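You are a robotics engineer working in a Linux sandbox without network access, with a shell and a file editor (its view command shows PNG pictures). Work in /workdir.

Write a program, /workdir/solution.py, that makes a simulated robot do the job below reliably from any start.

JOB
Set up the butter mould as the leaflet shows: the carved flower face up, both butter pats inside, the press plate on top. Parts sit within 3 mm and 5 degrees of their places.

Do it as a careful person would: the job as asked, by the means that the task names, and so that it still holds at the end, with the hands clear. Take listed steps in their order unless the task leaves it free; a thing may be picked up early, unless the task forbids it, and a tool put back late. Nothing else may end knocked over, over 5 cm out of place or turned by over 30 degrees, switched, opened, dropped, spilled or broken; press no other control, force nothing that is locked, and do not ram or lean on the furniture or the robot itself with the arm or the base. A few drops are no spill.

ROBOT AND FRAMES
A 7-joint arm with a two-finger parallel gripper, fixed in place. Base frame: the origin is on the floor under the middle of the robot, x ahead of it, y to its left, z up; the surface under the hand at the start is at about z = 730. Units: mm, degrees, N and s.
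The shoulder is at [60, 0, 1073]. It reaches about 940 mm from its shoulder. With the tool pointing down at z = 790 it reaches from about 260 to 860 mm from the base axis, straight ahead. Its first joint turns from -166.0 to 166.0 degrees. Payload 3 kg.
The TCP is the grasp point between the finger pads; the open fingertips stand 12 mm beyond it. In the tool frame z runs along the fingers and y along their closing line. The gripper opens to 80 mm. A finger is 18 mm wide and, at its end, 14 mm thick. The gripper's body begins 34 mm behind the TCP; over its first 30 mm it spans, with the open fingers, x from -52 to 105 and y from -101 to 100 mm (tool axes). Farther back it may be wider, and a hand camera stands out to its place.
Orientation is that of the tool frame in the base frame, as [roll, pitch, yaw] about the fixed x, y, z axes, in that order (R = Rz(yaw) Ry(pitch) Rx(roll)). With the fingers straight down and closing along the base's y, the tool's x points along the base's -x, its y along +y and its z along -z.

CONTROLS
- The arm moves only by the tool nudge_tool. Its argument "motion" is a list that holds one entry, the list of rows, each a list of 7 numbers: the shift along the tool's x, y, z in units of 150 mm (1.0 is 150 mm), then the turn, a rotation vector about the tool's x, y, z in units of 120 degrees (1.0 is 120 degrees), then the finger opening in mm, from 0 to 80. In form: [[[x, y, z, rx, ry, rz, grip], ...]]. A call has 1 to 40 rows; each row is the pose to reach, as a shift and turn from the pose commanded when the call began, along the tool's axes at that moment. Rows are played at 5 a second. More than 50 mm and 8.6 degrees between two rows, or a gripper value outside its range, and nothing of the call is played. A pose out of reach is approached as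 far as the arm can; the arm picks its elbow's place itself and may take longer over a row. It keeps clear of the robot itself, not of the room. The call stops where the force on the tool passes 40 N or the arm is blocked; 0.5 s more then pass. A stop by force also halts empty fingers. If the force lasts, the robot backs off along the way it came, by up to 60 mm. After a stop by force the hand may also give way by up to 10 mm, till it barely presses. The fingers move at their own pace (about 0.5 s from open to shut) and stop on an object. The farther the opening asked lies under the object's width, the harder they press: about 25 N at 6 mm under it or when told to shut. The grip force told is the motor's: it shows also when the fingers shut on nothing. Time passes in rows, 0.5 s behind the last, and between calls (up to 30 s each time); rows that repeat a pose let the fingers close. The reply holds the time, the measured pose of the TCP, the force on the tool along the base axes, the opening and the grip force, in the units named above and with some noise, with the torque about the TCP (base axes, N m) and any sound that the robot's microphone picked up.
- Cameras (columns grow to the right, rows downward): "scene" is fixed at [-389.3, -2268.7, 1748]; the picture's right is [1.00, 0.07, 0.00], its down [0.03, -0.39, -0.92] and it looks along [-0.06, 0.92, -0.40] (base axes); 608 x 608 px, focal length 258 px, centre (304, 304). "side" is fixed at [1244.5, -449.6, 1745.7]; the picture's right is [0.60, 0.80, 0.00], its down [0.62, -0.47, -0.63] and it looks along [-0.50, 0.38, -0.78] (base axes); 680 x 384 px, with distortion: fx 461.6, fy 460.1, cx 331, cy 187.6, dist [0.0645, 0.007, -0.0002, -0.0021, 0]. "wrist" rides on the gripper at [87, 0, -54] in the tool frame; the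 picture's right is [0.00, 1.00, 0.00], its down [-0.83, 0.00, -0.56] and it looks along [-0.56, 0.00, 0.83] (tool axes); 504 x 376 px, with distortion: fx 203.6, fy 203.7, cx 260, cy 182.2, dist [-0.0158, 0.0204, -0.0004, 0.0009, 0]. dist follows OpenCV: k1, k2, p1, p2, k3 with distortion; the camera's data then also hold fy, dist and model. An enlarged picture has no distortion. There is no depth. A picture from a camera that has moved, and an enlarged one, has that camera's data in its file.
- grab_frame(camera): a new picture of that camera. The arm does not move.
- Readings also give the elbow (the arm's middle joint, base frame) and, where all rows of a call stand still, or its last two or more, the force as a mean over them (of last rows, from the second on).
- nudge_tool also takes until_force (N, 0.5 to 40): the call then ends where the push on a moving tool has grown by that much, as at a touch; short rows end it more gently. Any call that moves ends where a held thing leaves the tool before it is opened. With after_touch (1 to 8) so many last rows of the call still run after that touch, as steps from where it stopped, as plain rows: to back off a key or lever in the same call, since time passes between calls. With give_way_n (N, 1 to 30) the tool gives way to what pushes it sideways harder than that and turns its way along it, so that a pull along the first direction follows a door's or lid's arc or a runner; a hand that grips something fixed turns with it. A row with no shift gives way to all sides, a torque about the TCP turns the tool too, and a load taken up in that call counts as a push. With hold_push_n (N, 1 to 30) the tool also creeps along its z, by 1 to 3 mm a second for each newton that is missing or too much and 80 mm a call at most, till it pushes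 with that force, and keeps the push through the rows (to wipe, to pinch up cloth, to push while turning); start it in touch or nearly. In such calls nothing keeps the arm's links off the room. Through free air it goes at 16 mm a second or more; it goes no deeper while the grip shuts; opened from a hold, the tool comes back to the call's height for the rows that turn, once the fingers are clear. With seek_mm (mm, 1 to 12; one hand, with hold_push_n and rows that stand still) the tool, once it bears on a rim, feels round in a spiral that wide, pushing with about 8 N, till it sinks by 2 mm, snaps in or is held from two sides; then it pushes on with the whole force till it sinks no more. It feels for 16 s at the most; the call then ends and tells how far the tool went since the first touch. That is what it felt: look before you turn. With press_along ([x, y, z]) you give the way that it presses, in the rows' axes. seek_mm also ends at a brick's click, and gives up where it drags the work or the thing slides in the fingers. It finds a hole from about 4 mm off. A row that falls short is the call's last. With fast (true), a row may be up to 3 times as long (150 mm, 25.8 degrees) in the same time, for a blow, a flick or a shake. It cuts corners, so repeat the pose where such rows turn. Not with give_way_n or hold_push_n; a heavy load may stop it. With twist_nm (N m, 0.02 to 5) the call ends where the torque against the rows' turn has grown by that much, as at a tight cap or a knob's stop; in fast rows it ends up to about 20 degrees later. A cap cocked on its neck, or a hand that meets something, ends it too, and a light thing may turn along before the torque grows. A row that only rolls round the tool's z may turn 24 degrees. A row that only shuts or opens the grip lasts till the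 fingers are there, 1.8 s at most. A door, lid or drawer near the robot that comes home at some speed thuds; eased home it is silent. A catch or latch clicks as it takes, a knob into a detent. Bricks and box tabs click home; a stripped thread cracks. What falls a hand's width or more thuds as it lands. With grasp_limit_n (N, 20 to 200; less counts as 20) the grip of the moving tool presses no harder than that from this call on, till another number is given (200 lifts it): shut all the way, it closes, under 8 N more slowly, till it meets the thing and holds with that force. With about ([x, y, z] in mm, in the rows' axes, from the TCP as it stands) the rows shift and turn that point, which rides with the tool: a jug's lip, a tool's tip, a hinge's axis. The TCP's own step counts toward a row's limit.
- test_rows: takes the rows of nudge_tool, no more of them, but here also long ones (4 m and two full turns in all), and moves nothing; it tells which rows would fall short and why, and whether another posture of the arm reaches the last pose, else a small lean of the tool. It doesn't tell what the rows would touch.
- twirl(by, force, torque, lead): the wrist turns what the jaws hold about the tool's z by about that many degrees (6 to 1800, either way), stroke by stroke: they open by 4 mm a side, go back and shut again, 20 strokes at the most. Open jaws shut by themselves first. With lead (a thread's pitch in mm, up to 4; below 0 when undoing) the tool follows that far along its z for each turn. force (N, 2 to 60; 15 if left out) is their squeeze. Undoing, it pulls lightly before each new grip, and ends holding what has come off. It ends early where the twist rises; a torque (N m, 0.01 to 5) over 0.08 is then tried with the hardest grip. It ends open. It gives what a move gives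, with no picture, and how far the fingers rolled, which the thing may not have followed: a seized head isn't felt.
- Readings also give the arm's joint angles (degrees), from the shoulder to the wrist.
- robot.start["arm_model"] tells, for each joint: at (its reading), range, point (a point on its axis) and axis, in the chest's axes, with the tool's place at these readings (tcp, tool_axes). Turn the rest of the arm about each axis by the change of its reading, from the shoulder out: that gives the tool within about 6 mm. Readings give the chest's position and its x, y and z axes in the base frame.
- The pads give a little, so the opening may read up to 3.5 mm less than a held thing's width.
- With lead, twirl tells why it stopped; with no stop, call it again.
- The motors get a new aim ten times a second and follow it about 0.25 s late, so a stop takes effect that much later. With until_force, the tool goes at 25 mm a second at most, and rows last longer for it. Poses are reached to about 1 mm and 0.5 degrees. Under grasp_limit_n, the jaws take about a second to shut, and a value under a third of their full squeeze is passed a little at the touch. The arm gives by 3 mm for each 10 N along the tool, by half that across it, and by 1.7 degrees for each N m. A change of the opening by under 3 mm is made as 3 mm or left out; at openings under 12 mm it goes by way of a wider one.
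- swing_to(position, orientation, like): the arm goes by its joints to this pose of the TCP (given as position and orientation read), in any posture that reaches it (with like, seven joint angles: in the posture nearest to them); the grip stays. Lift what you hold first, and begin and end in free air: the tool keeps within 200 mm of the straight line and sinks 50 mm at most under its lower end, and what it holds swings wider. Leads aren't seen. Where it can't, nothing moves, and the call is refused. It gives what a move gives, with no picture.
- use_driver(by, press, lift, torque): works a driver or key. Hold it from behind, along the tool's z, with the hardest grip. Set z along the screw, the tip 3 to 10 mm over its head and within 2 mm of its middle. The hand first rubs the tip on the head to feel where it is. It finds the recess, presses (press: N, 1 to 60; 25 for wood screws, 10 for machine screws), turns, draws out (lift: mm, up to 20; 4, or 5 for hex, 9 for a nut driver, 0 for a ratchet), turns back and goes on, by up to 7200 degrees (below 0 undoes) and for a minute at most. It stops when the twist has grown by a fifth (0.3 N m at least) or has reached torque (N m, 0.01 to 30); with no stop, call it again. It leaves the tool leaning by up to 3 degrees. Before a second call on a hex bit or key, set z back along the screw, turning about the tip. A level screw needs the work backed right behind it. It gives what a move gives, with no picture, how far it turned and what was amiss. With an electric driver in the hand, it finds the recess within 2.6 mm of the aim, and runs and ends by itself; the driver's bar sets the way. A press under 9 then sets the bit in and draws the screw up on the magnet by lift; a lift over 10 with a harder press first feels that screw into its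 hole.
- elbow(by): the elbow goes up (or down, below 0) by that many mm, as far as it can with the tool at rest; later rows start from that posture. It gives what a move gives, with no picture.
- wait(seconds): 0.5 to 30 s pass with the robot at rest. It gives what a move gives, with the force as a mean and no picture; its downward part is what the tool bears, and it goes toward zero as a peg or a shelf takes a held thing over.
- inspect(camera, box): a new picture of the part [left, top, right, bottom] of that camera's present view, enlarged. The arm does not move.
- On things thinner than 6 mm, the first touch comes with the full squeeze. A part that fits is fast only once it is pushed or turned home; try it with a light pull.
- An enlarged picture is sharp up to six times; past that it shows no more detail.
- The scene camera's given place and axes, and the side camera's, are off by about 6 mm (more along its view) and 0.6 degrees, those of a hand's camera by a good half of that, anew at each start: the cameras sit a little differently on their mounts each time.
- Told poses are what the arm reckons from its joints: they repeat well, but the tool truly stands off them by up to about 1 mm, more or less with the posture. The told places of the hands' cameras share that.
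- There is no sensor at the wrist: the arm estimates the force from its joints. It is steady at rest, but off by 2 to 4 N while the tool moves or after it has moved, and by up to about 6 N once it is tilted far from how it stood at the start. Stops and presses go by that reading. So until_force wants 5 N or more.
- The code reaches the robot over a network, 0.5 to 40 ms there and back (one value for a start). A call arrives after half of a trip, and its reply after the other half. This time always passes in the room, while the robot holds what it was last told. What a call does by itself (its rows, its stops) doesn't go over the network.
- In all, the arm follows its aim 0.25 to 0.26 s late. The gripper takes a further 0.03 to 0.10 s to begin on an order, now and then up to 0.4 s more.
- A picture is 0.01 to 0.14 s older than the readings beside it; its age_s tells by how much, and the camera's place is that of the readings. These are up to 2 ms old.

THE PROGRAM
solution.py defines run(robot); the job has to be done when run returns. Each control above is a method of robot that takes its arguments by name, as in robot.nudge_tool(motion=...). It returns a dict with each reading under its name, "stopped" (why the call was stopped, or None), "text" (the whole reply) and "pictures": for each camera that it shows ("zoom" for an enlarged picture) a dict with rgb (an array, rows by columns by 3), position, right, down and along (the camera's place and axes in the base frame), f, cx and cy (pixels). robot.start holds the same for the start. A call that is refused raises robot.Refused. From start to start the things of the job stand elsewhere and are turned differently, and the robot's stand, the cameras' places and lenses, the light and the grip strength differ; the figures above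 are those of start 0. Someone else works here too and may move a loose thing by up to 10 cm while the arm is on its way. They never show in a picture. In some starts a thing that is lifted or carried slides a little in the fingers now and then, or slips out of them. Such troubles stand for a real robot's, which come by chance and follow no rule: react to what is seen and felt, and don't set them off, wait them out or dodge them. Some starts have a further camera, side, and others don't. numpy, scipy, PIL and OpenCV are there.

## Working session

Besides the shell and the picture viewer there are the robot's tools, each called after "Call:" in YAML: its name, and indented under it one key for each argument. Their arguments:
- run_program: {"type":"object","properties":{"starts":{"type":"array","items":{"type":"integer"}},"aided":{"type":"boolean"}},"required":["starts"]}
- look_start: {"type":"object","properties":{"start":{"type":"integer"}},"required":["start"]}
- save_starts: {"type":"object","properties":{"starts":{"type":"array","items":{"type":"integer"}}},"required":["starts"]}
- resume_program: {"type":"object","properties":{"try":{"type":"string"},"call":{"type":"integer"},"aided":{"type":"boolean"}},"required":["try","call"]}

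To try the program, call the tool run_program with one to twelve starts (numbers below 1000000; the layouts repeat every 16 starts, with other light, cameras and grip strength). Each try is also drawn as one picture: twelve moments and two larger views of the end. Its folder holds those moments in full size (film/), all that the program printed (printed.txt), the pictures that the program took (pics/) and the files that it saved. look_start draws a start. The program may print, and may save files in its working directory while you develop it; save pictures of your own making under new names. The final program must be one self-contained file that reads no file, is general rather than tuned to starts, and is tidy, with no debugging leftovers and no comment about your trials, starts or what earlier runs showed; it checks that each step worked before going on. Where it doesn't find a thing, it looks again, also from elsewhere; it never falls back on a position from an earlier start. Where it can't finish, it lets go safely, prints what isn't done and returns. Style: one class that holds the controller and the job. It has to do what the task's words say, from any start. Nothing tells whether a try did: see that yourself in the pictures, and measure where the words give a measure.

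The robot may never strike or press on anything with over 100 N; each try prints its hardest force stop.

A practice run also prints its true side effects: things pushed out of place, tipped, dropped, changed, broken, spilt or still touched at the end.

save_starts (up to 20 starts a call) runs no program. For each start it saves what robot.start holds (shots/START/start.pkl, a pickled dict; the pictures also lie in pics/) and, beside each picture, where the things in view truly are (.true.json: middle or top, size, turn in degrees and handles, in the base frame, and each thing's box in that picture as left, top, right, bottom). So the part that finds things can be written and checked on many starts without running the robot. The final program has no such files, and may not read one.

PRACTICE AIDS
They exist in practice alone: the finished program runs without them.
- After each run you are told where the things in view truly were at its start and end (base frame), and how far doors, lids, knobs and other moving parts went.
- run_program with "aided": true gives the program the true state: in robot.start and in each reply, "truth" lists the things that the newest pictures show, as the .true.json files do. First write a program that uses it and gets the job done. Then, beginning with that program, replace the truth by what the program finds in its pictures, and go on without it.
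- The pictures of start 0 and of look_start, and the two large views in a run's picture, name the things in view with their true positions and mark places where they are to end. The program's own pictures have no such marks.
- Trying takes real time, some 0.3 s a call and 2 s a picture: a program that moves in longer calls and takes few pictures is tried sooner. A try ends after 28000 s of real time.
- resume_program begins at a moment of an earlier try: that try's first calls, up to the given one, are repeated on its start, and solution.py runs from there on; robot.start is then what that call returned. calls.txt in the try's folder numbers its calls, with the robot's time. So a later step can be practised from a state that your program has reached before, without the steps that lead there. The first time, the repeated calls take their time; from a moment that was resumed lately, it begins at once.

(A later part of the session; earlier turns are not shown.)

```bash
cd /workdir && for r in 018_start12 018_start5 018_start18 018_start26 017_start6 017_start7; do echo == $r; awk '/> lower/{buf=""} {buf=buf"\n"$0} /> check_placed pat/{c=1} c&&/misfit|^! check|^> adv/{print buf; c=0; buf=""}' runs/$r/log.txt | grep -A14 "< lower" | grep "lower\|play\|fit#.* pat\|misfit" | grep -v "play [0-9][0-9] " | cut -c1-175 | grep -v "gap=80\|gap=79" | head -16; done
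```

```text
== 018_start12
< lower True [  25.93    0.56   69.6    -0.11   -0.08 -179.95]
    play 4 [ 25.29   0.56 109.3 ] err [-0.3   0.24  0.32] gap=61.2 g=0.0 F=[-0.7, 1.4, 0.9] str=504 J=[12, 26, -6, 118, 5, 35, 3] 
    play 4 [ 25.38   0.42 131.6 ] err [-0.01  0.07  0.08] gap=61.2 g=0.1 F=[-0.6, 0.8, -0.8] str=503 J=[12, 24, -6, 118, 5, 37, 3] 
      fit#241 pat v [74, 75] [ 25.69   2.93  44.76   0.13  -0.95 179.97] d [ 0.78 -2.83  1.46 -0.72  0.36 -0.01] s=0.80 e=0.17 n=76
< misfit pat [2.92 0.61]
< lower True [ -26.86    0.23   69.65   -0.23   -0.12 -179.87]
    play 4 [-27.05   0.85 109.48] err [0.04 0.15 0.03] gap=61.0 g=0.0 F=[-0.6, 0.9, 0.8] str=512 J=[31, 29, -20, 116, 17, 37, 0] 
    play 4 [-26.53   0.29 131.58] err [ 0.62 -0.4   0.12] gap=61.0 g=0.0 F=[-0.2, 1.2, -0.7] str=511 J=[32, 26, -21, 116, 15, 39, 1] 
      fit#313 pat v [101, 102] [-26.71   2.85  44.61   0.24  -0.48 179.23] d [ 0.35 -2.65  0.87 -0.39 -0.15 -0.91] s=0.95 e=0.10 n=70
< misfit pat [2.81 0.84]
== 018_start5
< lower True [ 26.42   0.22  69.75   0.09   0.28 179.98]
    play 4 [ 26.53  -0.22 110.07] err [ 0.1 -0.  -0.1] gap=60.5 g=0.1 F=[1.1, -2.0, -0.3] str=503 J=[-7, 26, 3, 118, -2, 35, -1] 
    play 4 [ 26.3   -0.37 132.17] err [ 0.27  0.2  -0.35] gap=60.5 g=0.1 F=[0.3, -1.7, -2.5] str=502 J=[-7, 24, 4, 119, -2, 38, -2] 
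      fit#232 pat v [71, 72] [ 25.43   2.81  45.01  -0.42  -1.25 179.89] d [ 0.68 -2.79  1.6  -1.03  0.42 -0.03] s=0.84 e=0.19 n=78
< misfit pat [2.95 0.84]
< lower True [ -26.54    0.73   69.64   -0.46    0.37 -179.93]
    play 4 [-25.88   0.32 110.13] err [-0.1   0.01 -0.46] gap=60.5 g=0.0 F=[1.3, -1.8, 3.0] str=500 J=[17, 27, -15, 119, 13, 34, -7] 
    play 4 [-25.6    0.15 131.83] err [ 0.13 -0.29  0.09] gap=60.5 g=0.1 F=[1.5, -0.1, -1.2] str=499 J=[17, 24, -16, 119, 11, 37, -6] 
      fit#306 pat v [98, 99] [-24.31   3.17  45.07   0.36  -1.43 179.73] d [-1.18 -3.31  1.59 -1.09 -0.09 -0.2 ] s=0.96 e=0.16 n=73
< misfit pat [3.79 0.98]
== 018_start18
< lower True [  26.37    0.97   70.68   -0.1     0.1  -179.58]
    play 4 [ 25.85   1.81 109.93] err [-0.53 -0.15 -0.21] gap=61.3 g=0.0 F=[0.6, -0.2, 0.4] str=503 J=[-1, 26, 3, 119, -2, 35, 2] 
    play 4 [ 25.55   1.34 132.43] err [0.13 0.2  0.32] gap=61.3 g=0.0 F=[-1.5, 0.7, -1.5] str=502 J=[-1, 23, 3, 119, -1, 38, 2] 
      fit#242 pat v [71, 72] [  25.64    2.67   44.83   -0.45    0.06 -179.94] d [ 0.39 -2.67  1.4  -0.23 -0.17  0.24] s=0.88 e=0.19 n=76
< misfit pat [2.89 0.29]
< lower True [-26.47   0.55  68.45   0.09  -0.09  -0.06]
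    play 4 [-26.96   0.08 109.45] err [-0.03  0.01  0.06] gap=61.3 g=0.0 F=[1.2, 2.1, 0.2] str=502 J=[25, 28, -19, 118, 15, 35, -3] 
    play 4 [-26.75  -0.18 129.95] err [ 0.29 -0.19  0.63] gap=61.3 g=0.1 F=[-0.9, -0.3, 0.8] str=501 J=[26, 25, -20, 119, 13, 37, -2] 
      fit#314 pat v [98, 99] [-26.09   2.17  44.44  -0.12  -0.17  -0.12] d [ 0.45  2.72  0.8   0.01 -0.18 -0.12] s=0.86 e=0.10 n=76
< misfit pat [2.29 0.24]
== 018_start26
< lower True [ -26.83   -0.07   69.32   -0.2     0.35 -179.69]
    play 4 [-26.63  -0.54 109.72] err [ 0.25  0.25 -0.26] gap=61.2 g=0.3 F=[-2.4, 0.5, -0.4] str=513 J=[4, 28, 8, 116, -6, 37, 15] 
    play 4 [-26.55  -0.44 131.12] err [0.08 0.07 0.37] gap=61.2 g=0.0 F=[-0.5, 0.3, -0.7] str=513 J=[4, 25, 8, 116, -5, 39, 14] 
      fit#241 pat v [73, 74] [ -26.3     0.01   44.94    0.38   -0.63 -179.91] d [-0.26  0.26  0.99  0.3   0.33  0.08] s=0.86 e=0.14 n=90
< misfit pat [0.95 0.48]
> lower   t=557 call=287 cpu=65
    play 4 u [ 25.8    0.91 109.35] err [0.36 0.63 0.1 ] gap=47.2 g=8.6 F=[0.6, -1.0, -0.2] str=504 J=[0, 26, 6, 118, -5, 35, 9] 
< lower True [  25.67    0.07   69.7    -0.12    0.27 -179.87]
    play 4 [ 25.9    0.81 109.25] err [0.35 0.34 0.17] gap=61.2 g=0.0 F=[0.5, -1.0, 0.8] str=504 J=[0, 26, 6, 118, -5, 35, 9] 
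    play 4 [ 26.31   1.02 131.85] err [ 0.05 -0.16 -0.03] gap=61.2 g=0.0 F=[-0.8, -0.8, -1.4] str=504 J=[0, 24, 6, 118, -4, 38, 9] 
      fit#267 pat v [80, 81] [  25.7    -0.2    44.78   -1.42   -1.34 -179.44] d [ 0.97  0.28  1.12  0.8  -0.59  0.57] s=0.89 e=0.15 n=69
< misfit pat [0.92 1.37]
== 017_start6
< lower True [ 26.64  -0.41  69.34   0.21   0.19 179.91]
    play 4 [ 26.24  -0.17 109.21] err [ 0.43 -0.2   0.34] gap=60.7 g=0.0 F=[-1.0, -1.4, 0.6] str=519 J=[13, 28, 2, 115, -3, 35, 18] 
    play 4 [ 26.     0.07 131.61] err [ 0.09  0.06 -0.16] gap=60.7 g=0.1 F=[0.6, -0.1, -0.2] str=519 J=[13, 26, 3, 115, -3, 38, 18] 
      fit#256 pat v [74, 75] [ 26.03   1.8   45.     0.92   0.59 179.9 ] d [ 0.23 -1.41  1.57  0.26 -0.35 -0.16] s=0.80 e=0.15 n=72
< misfit pat [2.19 0.7 ]
> lower   t=560 call=301 cpu=60
    play 4 u [-27.09   0.36 108.9 ] err [ 0.27 -0.22  0.7 ] gap=48.5 g=5.9 F=[0.5, -0.5, -1.4] str=542 J=[6, 32, 15, 109, -12, 40, -62] 
< lower True [ -26.63    0.12   68.73   -0.06   -0.19 -179.87]
    play 4 [-27.09   0.36 108.9 ] err [ 0.19 -0.15  0.49] gap=62.4 g=0.0 F=[0.4, -0.4, -0.5] str=542 J=[6, 32, 15, 109, -12, 40, -62] 
    play 4 [-27.39  -0.23 131.2 ] err [-0.16  0.5  -0.4 ] gap=62.4 g=0.2 F=[-0.6, -0.7, 0.9] str=542 J=[6, 30, 15, 109, -11, 43, -62] 
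      fit#297 pat v [84, 85] [-27.08  -0.38  44.62   0.76   0.62 179.95] d [ 0.57  0.2   0.26  0.15 -0.35 -0.03] s=1.00 e=0.08 n=86
< misfit pat [0.77 0.63]
== 017_start7
< lower True [  26.05   -0.18   70.16   -0.04   -0.06 -179.96]
    play 4 [ 26.49   0.34 109.63] err [ 0.27  0.28 -0.18] gap=60.8 g=0.1 F=[0.5, 1.2, 0.6] str=513 J=[13, 27, -2, 116, 1, 36, 10] 
    play 4 [ 26.67   1.07 132.63] err [-0.51 -0.01 -0.43] gap=60.8 g=0.0 F=[0.9, 0.2, -0.8] str=513 J=[13, 25, -2, 116, 1, 39, 10] 
      fit#228 pat v [71, 72] [  25.85    1.19   44.78   -0.43   -0.87 -179.58] d [ 0.53 -1.05  1.05  0.43  0.02  0.4 ] s=0.86 e=0.15 n=73
< misfit pat [1.69 0.74]
> lower   t=527 call=283 cpu=57
    play 4 u [-25.51   0.54 109.61] err [-0.31 -0.22 -0.09] gap=47.7 g=4.2 F=[0.2, 1.8, -1.1] str=524 J=[14, 29, 1, 114, -1, 37, 17] 
< lower True [ -25.9     0.25   69.27    0.33   -0.28 -179.89]
    play 4 [-25.51   0.54 109.61] err [-0.22 -0.15 -0.06] gap=60.8 g=0.0 F=[0.2, 1.8, -0.1] str=524 J=[14, 29, 1, 114, -1, 37, 17] 
    play 4 [-25.82   0.77 131.01] err [-0.35  0.19  0.39] gap=60.8 g=0.0 F=[1.1, 2.1, -0.3] str=524 J=[14, 26, 2, 114, -1, 39, 16] 
      fit#254 pat v [78, 79] [ -26.39    0.57   44.79   -0.68   -0.16 -179.9 ] d [-0.04 -0.65  0.93  0.01 -0.34  0.08] s=0.90 e=0.12 n=74
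< misfit pat [1.04 0.46]
```

```bash
cd /workdir && grep -n "fit#22[2-9]\|fit#23[0-2]" runs/018_start5/log.txt | cut -c1-170; python3 tmp/rec.py 018_start5 2 v70 v71 v72 v98
```

```text
571:      fit#222 mould v [69] d [ 0.13  0.19  0.54 -0.26 -0.05  0.02] s=0.97 e=0.14 n=53
572:      fit#223 mould v [69] d [-0.1  -0.03 -0.6   0.15  0.07 -0.06] s=0.84 e=0.40 n=586
573:      fit#224 side v [69] [ -0.59  34.13  20.16   0.03   0.09 179.93] d [ 0.59 -0.13  0.16  0.06 -0.02 -0.07] s=0.97 e=0.24 n=58
574:      fit#225 side v [69] [ -0.15 -33.69  20.1    0.25  -0.01   0.15] d [-0.15  0.31  0.1   0.25 -0.01  0.15] s=0.99 e=0.23 n=111
577:      fit#226 mould v [70] d [-0.23  0.07 -0.13 -0.19  0.04  0.06] s=0.96 e=0.20 n=40
578:      fit#227 mould v [70] d [-0.23 -0.05 -0.11 -0.71  0.03  0.05] s=0.99 e=0.13 n=40
579:      fit#228 mould v [70] d [-0.19 -0.07 -0.62  0.14  0.07  0.06] s=0.86 e=0.40 n=565
580:      fit#229 side v [70] [ -0.41  34.08  20.17   0.02   0.17 179.91] d [ 0.41 -0.08  0.17  0.11 -0.01 -0.09] s=0.81 e=0.31 n=56
581:      fit#230 side v [70] [  0.08 -33.8   20.2    0.26  -0.     0.11] d [ 0.08  0.2   0.2   0.26 -0.    0.11] s=0.99 e=0.20 n=112
594:      fit#231 mould v [71, 72] d [ 0.52  0.14 -0.11  0.38 -0.08  0.07] s=0.88 e=0.45 n=1497
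595:      fit#232 pat v [71, 72] [ 25.43   2.81  45.01  -0.42  -1.25 179.89] d [ 0.68 -2.79  1.6  -1.03  0.42 -0.03] s=0.84 e=0.19 n=78
```

View /workdir/tmp/a.png

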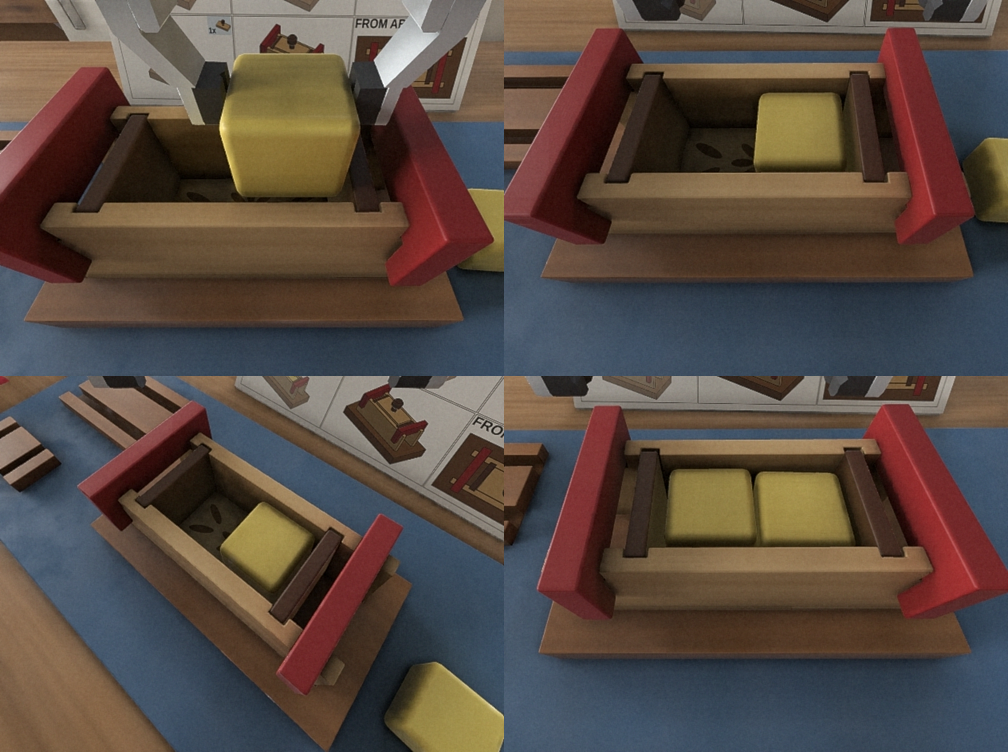

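```bash
cd /workdir && sed -n '266,274p' runs/018_start12/calls.txt | cut -c1-150; cp solution.py old/sol_018.py; cat > tmp/exp_pat.py <<'EOF'
import numpy as np
def run(robot):
    def show(tag):
        r=robot.grab_frame(camera="wrist")
        print(tag,r['position'],r['finger_gap'],r['grasp_force'],[{k:v for k,v in t.items() if k in('centre','middle','tilt','yaw','turn')} for t in r['truth'] if 'pat' in t['name']][:2])
    show('held')
    robot.nudge_tool(motion=[[[0,0,0,0,0,0,61.0]]*5]); show('open')
    robot.nudge_tool(motion=[[[0,0,-k*5/150,0,0,0,61.0] for k in range(1,9)]]); show('up')
EOF
cp tmp/exp_pat.py solution.py
```

```text
266 512.0 s nudge_tool
267 512.0 s inspect
268 513.5 s nudge_tool
269 513.6 s inspect
270 515.6 s nudge_tool
271 517.3 s nudge_tool
272 518.8 s nudge_tool
273 520.1 s nudge_tool
274 520.1 s inspect
```

Call:
resume_program:
  try: "018_start12"
  call: 270
  aided: true

```text
start 12: the program crashed; ended at 516 s after 1 calls; force stops 0; side effects: wj pat0 is still touched; picture: runs/019_start12/film.png
truly, at the start (base frame, mm): carved flower plate middle [735.0, -109.0, 747.0], turned -104.0 degrees; grooved side board middle [687.0, 345.0, 780.0], turned -90.0 degrees; dark end board middle [585.0, 408.0, 775.0], turned -90.0 degrees; red clamp middle [477.0, -129.0, 756.0], turned 148.0 degrees; butter pat middle [570.0, -130.0, 761.0], turned -90.0 degrees; grooved side board middle [743.0, 345.0, 780.0], turned -90.0 degrees; dark end board middle [585.0, 352.0, 775.0], turned -90.0 degrees; red clamp middle [552.0, -290.0, 756.0], turned -106.0 degrees; butter pat middle [655.0, -130.0, 761.0], turned -90.0 degrees; knobbed press plate middle [789.0, -282.0, 767.0], turned -115.0 degrees; butter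 mould sole middle [650.0, 90.0, 758.0], turned -90.0 degrees; blue work board middle [660.0, 90.0, 743.0], turned -90.0 degrees
truly, at the end (base frame, mm): carved flower plate middle [650.0, 90.0, 777.0], turned -90.0 degrees; grooved side board middle [684.0, 90.0, 798.0], turned 90.0 degrees; dark end board middle [649.0, 31.0, 803.0], turned -90.0 degrees; red clamp middle [650.0, 174.0, 826.0], turned 89.0 degrees; butter pat middle [651.0, 65.0, 829.0], turned -90.0 degrees; grooved side board middle [615.0, 91.0, 798.0], turned -90.0 degrees; dark end board middle [649.0, 150.0, 803.0], turned -90.0 degrees; red clamp middle [650.0, 7.0, 826.0], turned -90.0 degrees; butter pat middle [655.0, -130.0, 761.0], turned -90.0 degrees; knobbed press plate middle [789.0, -282.0, 767.0], turned -115.0 degrees; butter mould sole middle [650.0, 90.0, 758.0], turned -90.0 degrees; blue work board middle [660.0, 90.0, 743.0], turned -90.0 degrees; butter mould leaflet middle [938.0, 61.0, 863.0], turned -89.0 degrees; breakfast tray middle [485.0, -200.0, 580.0], turned -90.0 degrees
Traceback (most recent call last):
  File "solution.py", line 6, in run
    show('held')
    ~~~~^^^^^^^^
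  File "solution.py", line 5, in show
    print(tag,r['position'],r['finger_gap'],r['grasp_force'],[{k:v for k,v in t.items() if k in('centre','middle','tilt','yaw','turn')} for t in r['truth'] if 'pat' in t['name']][:2])
              ~^^^^^^^^^^^^
KeyError: 'position'
```

```bash
cd /workdir && cat > tmp/exp_pat.py <<'EOF'
import numpy as np
def run(robot):
    def show(tag):
        r=robot.grab_frame(camera="wrist")
        print(tag,[t for t in r['truth'] if 'pat' in t['name']][:1])
    show('held')
    robot.nudge_tool(motion=[[[0,0,0,0,0,0,61.0]]*5]); show('open')
    robot.nudge_tool(motion=[[[0,0,-k*5/150,0,0,0,61.0] for k in range(1,9)]]); show('up')
EOF
cp tmp/exp_pat.py solution.py
```

```text
(no output)
```

Call:
resume_program:
  try: "018_start12"
  call: 270
  aided: true

```text
start 12: the program ran to its end; ended at 519 s after 5 calls; force stops 0; side effects: none; picture: runs/020_start12/film.png
truly, at the start (base frame, mm): carved flower plate middle [735.0, -109.0, 747.0], turned -104.0 degrees; grooved side board middle [687.0, 345.0, 780.0], turned -90.0 degrees; dark end board middle [585.0, 408.0, 775.0], turned -90.0 degrees; red clamp middle [477.0, -129.0, 756.0], turned 148.0 degrees; butter pat middle [570.0, -130.0, 761.0], turned -90.0 degrees; grooved side board middle [743.0, 345.0, 780.0], turned -90.0 degrees; dark end board middle [585.0, 352.0, 775.0], turned -90.0 degrees; red clamp middle [552.0, -290.0, 756.0], turned -106.0 degrees; butter pat middle [655.0, -130.0, 761.0], turned -90.0 degrees; knobbed press plate middle [789.0, -282.0, 767.0], turned -115.0 degrees; butter mould sole middle [650.0, 90.0, 758.0], turned -90.0 degrees; blue work board middle [660.0, 90.0, 743.0], turned -90.0 degrees
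truly, at the end (base frame, mm): carved flower plate middle [650.0, 90.0, 777.0], turned -90.0 degrees; grooved side board middle [684.0, 90.0, 798.0], turned 90.0 degrees; dark end board middle [649.0, 31.0, 803.0], turned -90.0 degrees; red clamp middle [650.0, 174.0, 826.0], turned 89.0 degrees; butter pat middle [653.0, 65.0, 805.0], turned -90.0 degrees; grooved side board middle [615.0, 91.0, 798.0], turned -90.0 degrees; dark end board middle [649.0, 150.0, 803.0], turned -90.0 degrees; red clamp middle [650.0, 7.0, 826.0], turned -90.0 degrees; butter pat middle [655.0, -130.0, 761.0], turned -90.0 degrees; knobbed press plate middle [789.0, -282.0, 767.0], turned -115.0 degrees; butter mould sole middle [650.0, 90.0, 758.0], turned -90.0 degrees; blue work board middle [660.0, 90.0, 743.0], turned -90.0 degrees; butter mould leaflet middle [938.0, 61.0, 863.0], turned -89.0 degrees; breakfast tray middle [485.0, -200.0, 580.0], turned -90.0 degrees
held [{'name': 'butter pat', 'centre': [651.0, 65.0, 829.0], 'size': [49.0, 50.0, 42.0], 'yaw': -90.0, 'tilt': 1, 'foot_top_z': [808.0, 851.0]}]
open [{'name': 'butter pat', 'centre': [653.0, 65.0, 805.0], 'size': [49.0, 50.0, 42.0], 'yaw': -90.0, 'tilt': 0, 'foot_top_z': [784.0, 826.0]}]
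up [{'name': 'butter pat', 'centre': [653.0, 65.0, 805.0], 'size': [49.0, 50.0, 42.0], 'yaw': -90.0, 'tilt': 0, 'foot_top_z': [784.0, 826.0]}]
```

```bash
cd /workdir && cat > tmp/exp_pat.py <<'EOF'
import numpy as np
TILT=1.2
def run(robot):
    def show(tag):
        r=robot.grab_frame(camera="wrist")
        print(tag,[(t['centre'],t['tilt'],t['yaw']) for t in r['truth'] if 'pat' in t['name']][:1])
    print(robot.start['orientation'],robot.start['position'])
    r=robot.nudge_tool(motion=[[[0,0,0,0,TILT/120,0,46.0]]*4]); print(r['orientation'],r['position']); show('held')
    robot.nudge_tool(motion=[[[0,0,0,0,0,0,61.0]]*5]); show('open')
    robot.nudge_tool(motion=[[[0,0,-k*5/150,0,0,0,61.0] for k in range(1,9)]])
EOF
cp tmp/exp_pat.py solution.py
```

```text
(no output)
```

Call:
resume_program:
  try: "018_start12"
  call: 270
  aided: true

```text
start 12: the program ran to its end; ended at 521 s after 5 calls; force stops 0; side effects: none; picture: runs/021_start12/film.png
truly, at the start (base frame, mm): carved flower plate middle [735.0, -109.0, 747.0], turned -104.0 degrees; grooved side board middle [687.0, 345.0, 780.0], turned -90.0 degrees; dark end board middle [585.0, 408.0, 775.0], turned -90.0 degrees; red clamp middle [477.0, -129.0, 756.0], turned 148.0 degrees; butter pat middle [570.0, -130.0, 761.0], turned -90.0 degrees; grooved side board middle [743.0, 345.0, 780.0], turned -90.0 degrees; dark end board middle [585.0, 352.0, 775.0], turned -90.0 degrees; red clamp middle [552.0, -290.0, 756.0], turned -106.0 degrees; butter pat middle [655.0, -130.0, 761.0], turned -90.0 degrees; knobbed press plate middle [789.0, -282.0, 767.0], turned -115.0 degrees; butter mould sole middle [650.0, 90.0, 758.0], turned -90.0 degrees; blue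 work board middle [660.0, 90.0, 743.0], turned -90.0 degrees
truly, at the end (base frame, mm): carved flower plate middle [650.0, 90.0, 777.0], turned -90.0 degrees; grooved side board middle [684.0, 90.0, 798.0], turned 90.0 degrees; dark end board middle [649.0, 31.0, 803.0], turned -90.0 degrees; red clamp middle [650.0, 174.0, 826.0], turned 89.0 degrees; butter pat middle [649.0, 65.0, 805.0], turned -90.0 degrees; grooved side board middle [615.0, 91.0, 798.0], turned -90.0 degrees; dark end board middle [649.0, 150.0, 803.0], turned -90.0 degrees; red clamp middle [650.0, 7.0, 826.0], turned -90.0 degrees; butter pat middle [655.0, -130.0, 761.0], turned -90.0 degrees; knobbed press plate middle [789.0, -282.0, 767.0], turned -115.0 degrees; butter mould sole middle [650.0, 90.0, 758.0], turned -90.0 degrees; blue work board middle [660.0, 90.0, 743.0], turned -90.0 degrees; butter mould leaflet middle [938.0, 61.0, 863.0], turned -89.0 degrees; breakfast tray middle [485.0, -200.0, 580.0], turned -90.0 degrees
[179.7, 0.8, 179.7] [650.8, 64.9, 848.8]
[-180.0, -0.3, 179.7] [651.1, 64.8, 849.3]
held [([651.0, 65.0, 830.0], 0, -90.0)]
open [([649.0, 65.0, 805.0], 0, -90.0)]
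```

```bash
cd /workdir && sed -i 's/^TILT=1.2/TILT=-1.2/' solution.py
```

```text
(no output)
```

Call:
resume_program:
  try: "018_start12"
  call: 270
  aided: true

```text
start 12: the program ran to its end; ended at 521 s after 5 calls; force stops 0; side effects: none; picture: runs/022_start12/film.png
truly, at the start (base frame, mm): carved flower plate middle [735.0, -109.0, 747.0], turned -104.0 degrees; grooved side board middle [687.0, 345.0, 780.0], turned -90.0 degrees; dark end board middle [585.0, 408.0, 775.0], turned -90.0 degrees; red clamp middle [477.0, -129.0, 756.0], turned 148.0 degrees; butter pat middle [570.0, -130.0, 761.0], turned -90.0 degrees; grooved side board middle [743.0, 345.0, 780.0], turned -90.0 degrees; dark end board middle [585.0, 352.0, 775.0], turned -90.0 degrees; red clamp middle [552.0, -290.0, 756.0], turned -106.0 degrees; butter pat middle [655.0, -130.0, 761.0], turned -90.0 degrees; knobbed press plate middle [789.0, -282.0, 767.0], turned -115.0 degrees; butter mould sole middle [650.0, 90.0, 758.0], turned -90.0 degrees; blue work board middle [660.0, 90.0, 743.0], turned -90.0 degrees
truly, at the end (base frame, mm): carved flower plate middle [650.0, 90.0, 777.0], turned -90.0 degrees; grooved side board middle [685.0, 91.0, 798.0], turned 90.0 degrees; dark end board middle [649.0, 31.0, 803.0], turned -90.0 degrees; red clamp middle [650.0, 174.0, 826.0], turned 89.0 degrees; butter pat middle [654.0, 65.0, 805.0], turned -90.0 degrees; grooved side board middle [615.0, 91.0, 798.0], turned -90.0 degrees; dark end board middle [649.0, 150.0, 803.0], turned -90.0 degrees; red clamp middle [650.0, 7.0, 826.0], turned -90.0 degrees; butter pat middle [655.0, -130.0, 761.0], turned -90.0 degrees; knobbed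 press plate middle [789.0, -282.0, 767.0], turned -115.0 degrees; butter mould sole middle [650.0, 90.0, 758.0], turned -90.0 degrees; blue work board middle [660.0, 90.0, 743.0], turned -90.0 degrees; butter mould leaflet middle [938.0, 61.0, 863.0], turned -89.0 degrees; breakfast tray middle [485.0, -200.0, 580.0], turned -90.0 degrees
[179.7, 0.8, 179.7] [650.8, 64.9, 848.8]
[179.7, 2.2, 179.7] [650.6, 64.8, 849.3]
held [([651.0, 65.0, 830.0], 2, -90.0)]
open [([654.0, 65.0, 805.0], 0, -90.0)]
```

```bash
cd /workdir && cp old/sol_018.py solution.py; sed -n '/> slide pat  t=548/,/> build/p' runs/018_start5/log.txt | cut -c1-200 | head -40; sed -n '/> slide pat  t=556/,/> build/p' runs/018_start12/log.txt | cut -c1-200 | head -40
```

```text
> slide pat  t=548 call=286 cpu=61
    play 5 [ 25.2    3.4  153.66] err [0.63 0.41 0.05] gap=79.6 g=0.0 F=[0.7, -0.7, -1.4] str=508 J=[-4, 22, 1, 118, -1, 41, -93] 
    play 3 u [ 24.72   3.74 141.45] err [ 0.13  0.01 -0.18] gap=79.6 g=0.0 F=[0.2, -0.6, 0.1] str=507 J=[-4, 23, 1, 118, -1, 39, -92] 
      fit#244 pat v [79] [ 25.14   2.45  44.23  -0.26   0.47 179.98] d [-0.38  0.79 -0.04 -0.    0.06 -0.28] s=1.00 e=0.02 n=26
      fit#245 pat v [79] [ 25.14   2.45  44.23  -0.27   0.47 179.97] d [-0.    0.   -0.    0.    0.   -0.01] s=1.00 e=0.02 n=26
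      fit#246 pat v [79] [ 26.64   2.43  45.25  -0.04  -0.41 -90.17] d [ 0.02  1.5   1.02  0.06  0.02 -0.16] s=0.98 e=0.21 n=39
      fit#247 pat v [79] [ 25.8    2.59  44.39  -0.15  -0.31 -90.62] d [-0.17 -0.79  0.15  0.01  0.01 -0.45] s=0.97 e=0.28 n=39
    play 4 [ 24.72   3.64 141.35] err [ 0.09  0.11 -0.02] gap=0.0 g=30.0 F=[0.2, -0.4, 0.3] str=507 J=[-4, 23, 1, 118, -1, 39, -92] 
    play 20 u [ 25.33   3.9  135.25] err [ 0.09 -0.54  0.2 ] gap=0.0 g=30.6 F=[-0.7, -1.7, -1.1] str=508 J=[0, 24, -3, 117, 2, 39, -65] 
    play 20 u [ 25.54   3.38 129.56] err [-0.   -0.25  0.01] gap=0.0 g=31.0 F=[0.2, -0.4, -1.4] str=507 J=[5, 25, -8, 118, 6, 38, -38] 
    play 20 u [ 25.55   2.55 124.06] err [ 0.47  0.11 -0.37] gap=0.0 g=30.4 F=[1.8, -2.5, -1.5] str=506 J=[9, 26, -13, 118, 9, 37, -10] 
    play 5 u [ 25.48   2.82 100.76] err [0.06 0.22 0.14] gap=0.0 g=30.2 F=[-0.2, -1.9, -1.8] str=507 J=[9, 28, -12, 117, 10, 35, -9] 
    play 6 p h [25.69  3.21 98.56] err [-0.34  0.03  2.3 ] gap=0.0 g=30.4 F=[-1.4, 1.2, 5.0] str=508 J=[9, 29, -12, 117, 10, 35, -9] 
    play 12 p h [26.59  1.71 98.47] err [-0.46 -0.3   1.71] gap=0.0 g=30.3 F=[1.0, -0.6, 4.9] str=507 J=[16, 30, -20, 117, 17, 36, 29] 
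    play 12 p h [26.09 -0.09 98.77] err [ 0.35 -0.27  0.89] gap=0.0 g=30.6 F=[0.9, 0.7, 3.0] str=504 J=[25, 31, -28, 117, 24, 37, 71] 
    play 4 [ 25.86   0.51 116.77] err [0.44 0.31 2.63] gap=0.0 g=30.0 F=[0.0, 0.9, -0.8] str=504 J=[26, 29, -29, 118, 22, 39, 72] 
    play 4 [ 26.28   0.47 166.87] err [-0.5 -0.3 -0.1] gap=79.9 g=0.0 F=[0.7, -0.7, -0.7] str=505 J=[28, 24, -32, 118, 18, 44, 75] 
      fit#248 pat v [80] [ 24.69   0.47  45.84   1.39  -1.75 -98.63] d [ 0.05 -0.01 -0.26  0.56  0.03  0.5 ] s=0.96 e=0.25 n=61
      fit#249 pat v [80] [25.05  0.35 45.28 -0.41 -1.31 -9.18] d [ 0.36 -0.11 -0.83 -0.22  0.07 -0.04] s=0.96 e=0.10 n=60
      fit#250 pat v [80] [ 25.2    0.22  44.27   0.39   0.95 171.26] d [ 0.06 -0.24  0.34 -0.27 -0.1  -1.71] s=0.98 e=0.09 n=55
      fit#251 pat v [80] [ 24.84   0.31  44.83  -0.22  -0.62 -98.19] d [-0.29 -0.43  0.89  0.4   0.42 -1.17] s=0.96 e=0.35 n=62
      fit#252 pat v [80] [ 25.04   0.98  45.73   2.61  -1.54 -98.49] d [ 0.19  0.11 -0.03  0.46 -0.35  0.84] s=0.98 e=0.25 n=61
      fit#253 pat v [80] [25.49  0.86 45.04  0.51 -1.89 -8.67] d [ 0.54 -0.26 -0.73 -0.57  0.21  0.67] s=0.98 e=0.14 n=53
< slide True [ 25.2    0.22  44.27   0.39   0.95 171.26]
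> check_placed pat 0 t=581 call=300 cpu=62
    play 12 [ 27.37   8.1  227.44] err [ 0.02 -0.34  0.4 ] gap=79.9 g=0.0 F=[1.2, -2.7, -2.8] str=521 J=[16, 16, -21, 114, 8, 50, -2] 
    play 1 [ 27.27   8.2  227.43] err [-0.07 -0.23  0.4 ] gap=79.9 g=0.1 F=[0.9, -2.5, -2.7] str=521 J=[16, 16, -21, 114, 8, 50, -2] 
      fit#254 mould v [81, 82] d [ 0.26  0.53 -0.2  -0.06  0.14  0.12] s=0.71 e=0.49 n=1307
      fit#255 pat v [81, 82] [ 28.73   0.54  44.89   1.72  -1.09 179.62] d [-2.53 -1.41  0.87 -0.33 -1.15 -0.26] s=0.67 e=0.50 n=111
      fit#256 pat v [81, 82] [ 19.68  -1.98  49.8    1.85  -3.59 171.4 ] d [-0.62  0.54 -0.1   0.09  0.66  0.11] s=0.79 e=0.31 n=103
      fit#257 pat v [81, 82] [ 18.63  -1.49  50.29   0.39   3.88 -97.9 ] d [ 0.19 -0.5   0.33 -0.32  0.1   0.72] s=0.78 e=0.33 n=105
< misfit pat [9.12 8.97]
! check_placed: RuntimeError('the butter pat does not sit in its place')
! advance: RuntimeError('the butter pat does not sit in its place')
! build: RuntimeError('the butter pat does not sit in its place')
> build  t=587 call=305 cpu=63
> slide pat  t=556 call=296 cpu=61
    play 5 [ 25.65   2.76 153.95] err [0.04 0.62 0.22] gap=80.1 g=0.0 F=[-0.4, 1.8, -0.2] str=510 J=[13, 22, -7, 117, 4, 41, -86] 
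    play 3 u [ 25.39   3.22 140.95] err [-0.16  0.12  0.06] gap=80.1 g=0.1 F=[0.4, 1.4, -0.2] str=510 J=[13, 23, -6, 117, 4, 40, -86] 
      fit#253 pat v [82] [ 25.01   2.83  44.04   0.3    0.05 179.91] d [ 0.12  0.18  0.05 -0.16  0.03 -0.03] s=1.00 e=0.01 n=26
      fit#254 pat v [82] [ 25.01   2.84  44.04   0.3    0.03 179.91] d [-0.   -0.01  0.   -0.01  0.   -0.  ] s=1.00 e=0.01 n=26
      fit#255 pat v [82] [ 26.51   2.69  45.03  -0.12   0.06 -90.08] d [ 0.14  1.5   0.99  0.08 -0.01  0.01] s=0.98 e=0.13 n=39
      fit#256 pat v [82] [ 25.54   2.45  44.07  -0.36   0.06 -90.04] d [ 0.18 -0.92  0.26 -0.   -0.    0.04] s=0.94 e=0.19 n=39
    play 4 [ 25.39   3.12 140.95] err [-0.11  0.18  0.04] gap=0.0 g=24.1 F=[0.6, 1.4, -0.2] str=509 J=[13, 23, -6, 117, 4, 40, -86] 
    play 20 u [ 25.36   3.5  135.35] err [-0.43 -0.25 -0.24] gap=0.0 g=23.9 F=[-0.4, 2.1, 0.6] str=509 J=[17, 24, -11, 117, 7, 39, -59] 
    play 20 u [ 25.43   3.18 129.45] err [-0.4   0.13 -0.22] gap=0.0 g=24.3 F=[-0.5, 1.0, 0.0] str=509 J=[23, 26, -17, 117, 12, 39, -32] 
    play 20 u [ 25.91   2.66 123.25] err [ 0.06 -0.02  0.11] gap=0.0 g=24.4 F=[-0.7, 1.1, 0.4] str=508 J=[28, 27, -22, 117, 16, 39, -5] 
    play 5 u [ 26.1    2.89 100.64] err [-0.25 -0.31 -0.08] gap=0.0 g=24.5 F=[-0.1, 2.0, 0.6] str=509 J=[27, 30, -21, 117, 17, 37, -5] 
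    play 6 p h [26.19  2.87 96.64] err [-0.25 -0.41  3.94] gap=0.0 g=24.1 F=[-1.6, 1.8, 4.8] str=509 J=[27, 30, -20, 117, 17, 36, -5] 
    play 12 p h [25.89  1.57 96.65] err [0.09 0.32 0.  ] gap=0.0 g=24.3 F=[-1.5, 1.2, 6.0] str=508 J=[34, 32, -28, 116, 24, 37, 34] 
    play 12 p h [26.2  -0.53 96.66] err [ 0.44 -0.63 -0.  ] gap=0.0 g=24.3 F=[-1.3, 1.9, 5.0] str=506 J=[41, 34, -36, 116, 31, 39, 76] 
    play 4 [ 26.69  -0.56 115.45] err [-0.09 -0.54  1.2 ] gap=0.0 g=24.4 F=[-0.1, 0.5, -0.4] str=505 J=[42, 32, -37, 117, 29, 41, 77] 
    play 4 [ 26.52  -0.3  165.45] err [ 0.34 -0.28  0.84] gap=79.6 g=0.1 F=[0.6, 2.3, -0.6] str=506 J=[45, 26, -41, 117, 24, 45, 80] 
      fit#257 pat v [83] [ 24.83   0.45  44.02   0.     0.36 172.99] d [-0.08 -0.03 -0.34  0.19  0.05  0.02] s=0.88 e=0.07 n=49
      fit#258 pat v [83] [ 24.27   0.67  44.61   0.23  -0.32 -96.34] d [-0.18 -0.5   0.25  0.39  0.01  0.69] s=0.90 e=0.29 n=62
      fit#259 pat v [83] [ 25.44   4.3   43.95   1.84  -0.63 -96.35] d [-0.25 -0.83  0.39  0.14  0.41 -0.4 ] s=0.95 e=0.19 n=41
      fit#260 pat v [83] [26.32  4.35 43.42  0.49 -1.45 -6.59] d [ 0.02  0.39 -0.17  0.13 -0.05 -0.62] s=0.98 e=0.14 n=39
      fit#261 pat v [83] [ 24.94   0.59  44.19  -1.01  -0.09 172.91] d [-0.45 -0.   -0.45  0.43  0.02  0.41] s=0.88 e=0.09 n=49
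      fit#262 pat v [83] [ 24.08   0.84  45.     0.96  -0.5  -96.53] d [-0.15 -0.43  0.36  0.25 -0.19  0.96] s=0.90 e=0.24 n=62
< slide True [26.32  4.35 43.42  0.49 -1.45 -6.59]
> check_placed pat 0 t=589 call=310 cpu=62
    play 13 [ 26.65   8.91 226.92] err [-0.31  0.15  0.28] gap=79.6 g=0.1 F=[-0.4, 1.9, -1.4] str=523 J=[32, 18, -28, 114, 10, 51, 1] 
    play 1 [ 26.55   8.91 226.82] err [-0.3   0.25  0.38] gap=79.6 g=0.1 F=[-0.3, 1.9, -1.4] str=523 J=[32, 18, -28, 114, 10, 51, 1] 
      fit#263 mould v [84, 85] d [-0.04  0.16  0.03  0.29  0.03  0.02] s=0.77 e=0.49 n=1280
      fit#264 pat v [84, 85] [24.35  0.42 44.39 -0.03 -0.15 -7.08] d [-1.97  0.52  0.23  0.05  0.15 -7.06] s=0.97 e=0.13 n=98
< misfit pat [2.28 7.08]
! check_placed: RuntimeError('the butter pat does not sit in its place')
! advance: RuntimeError('the butter pat does not sit in its place')
! build: RuntimeError('the butter pat does not sit in its place')
> build  t=594 call=315 cpu=63
```

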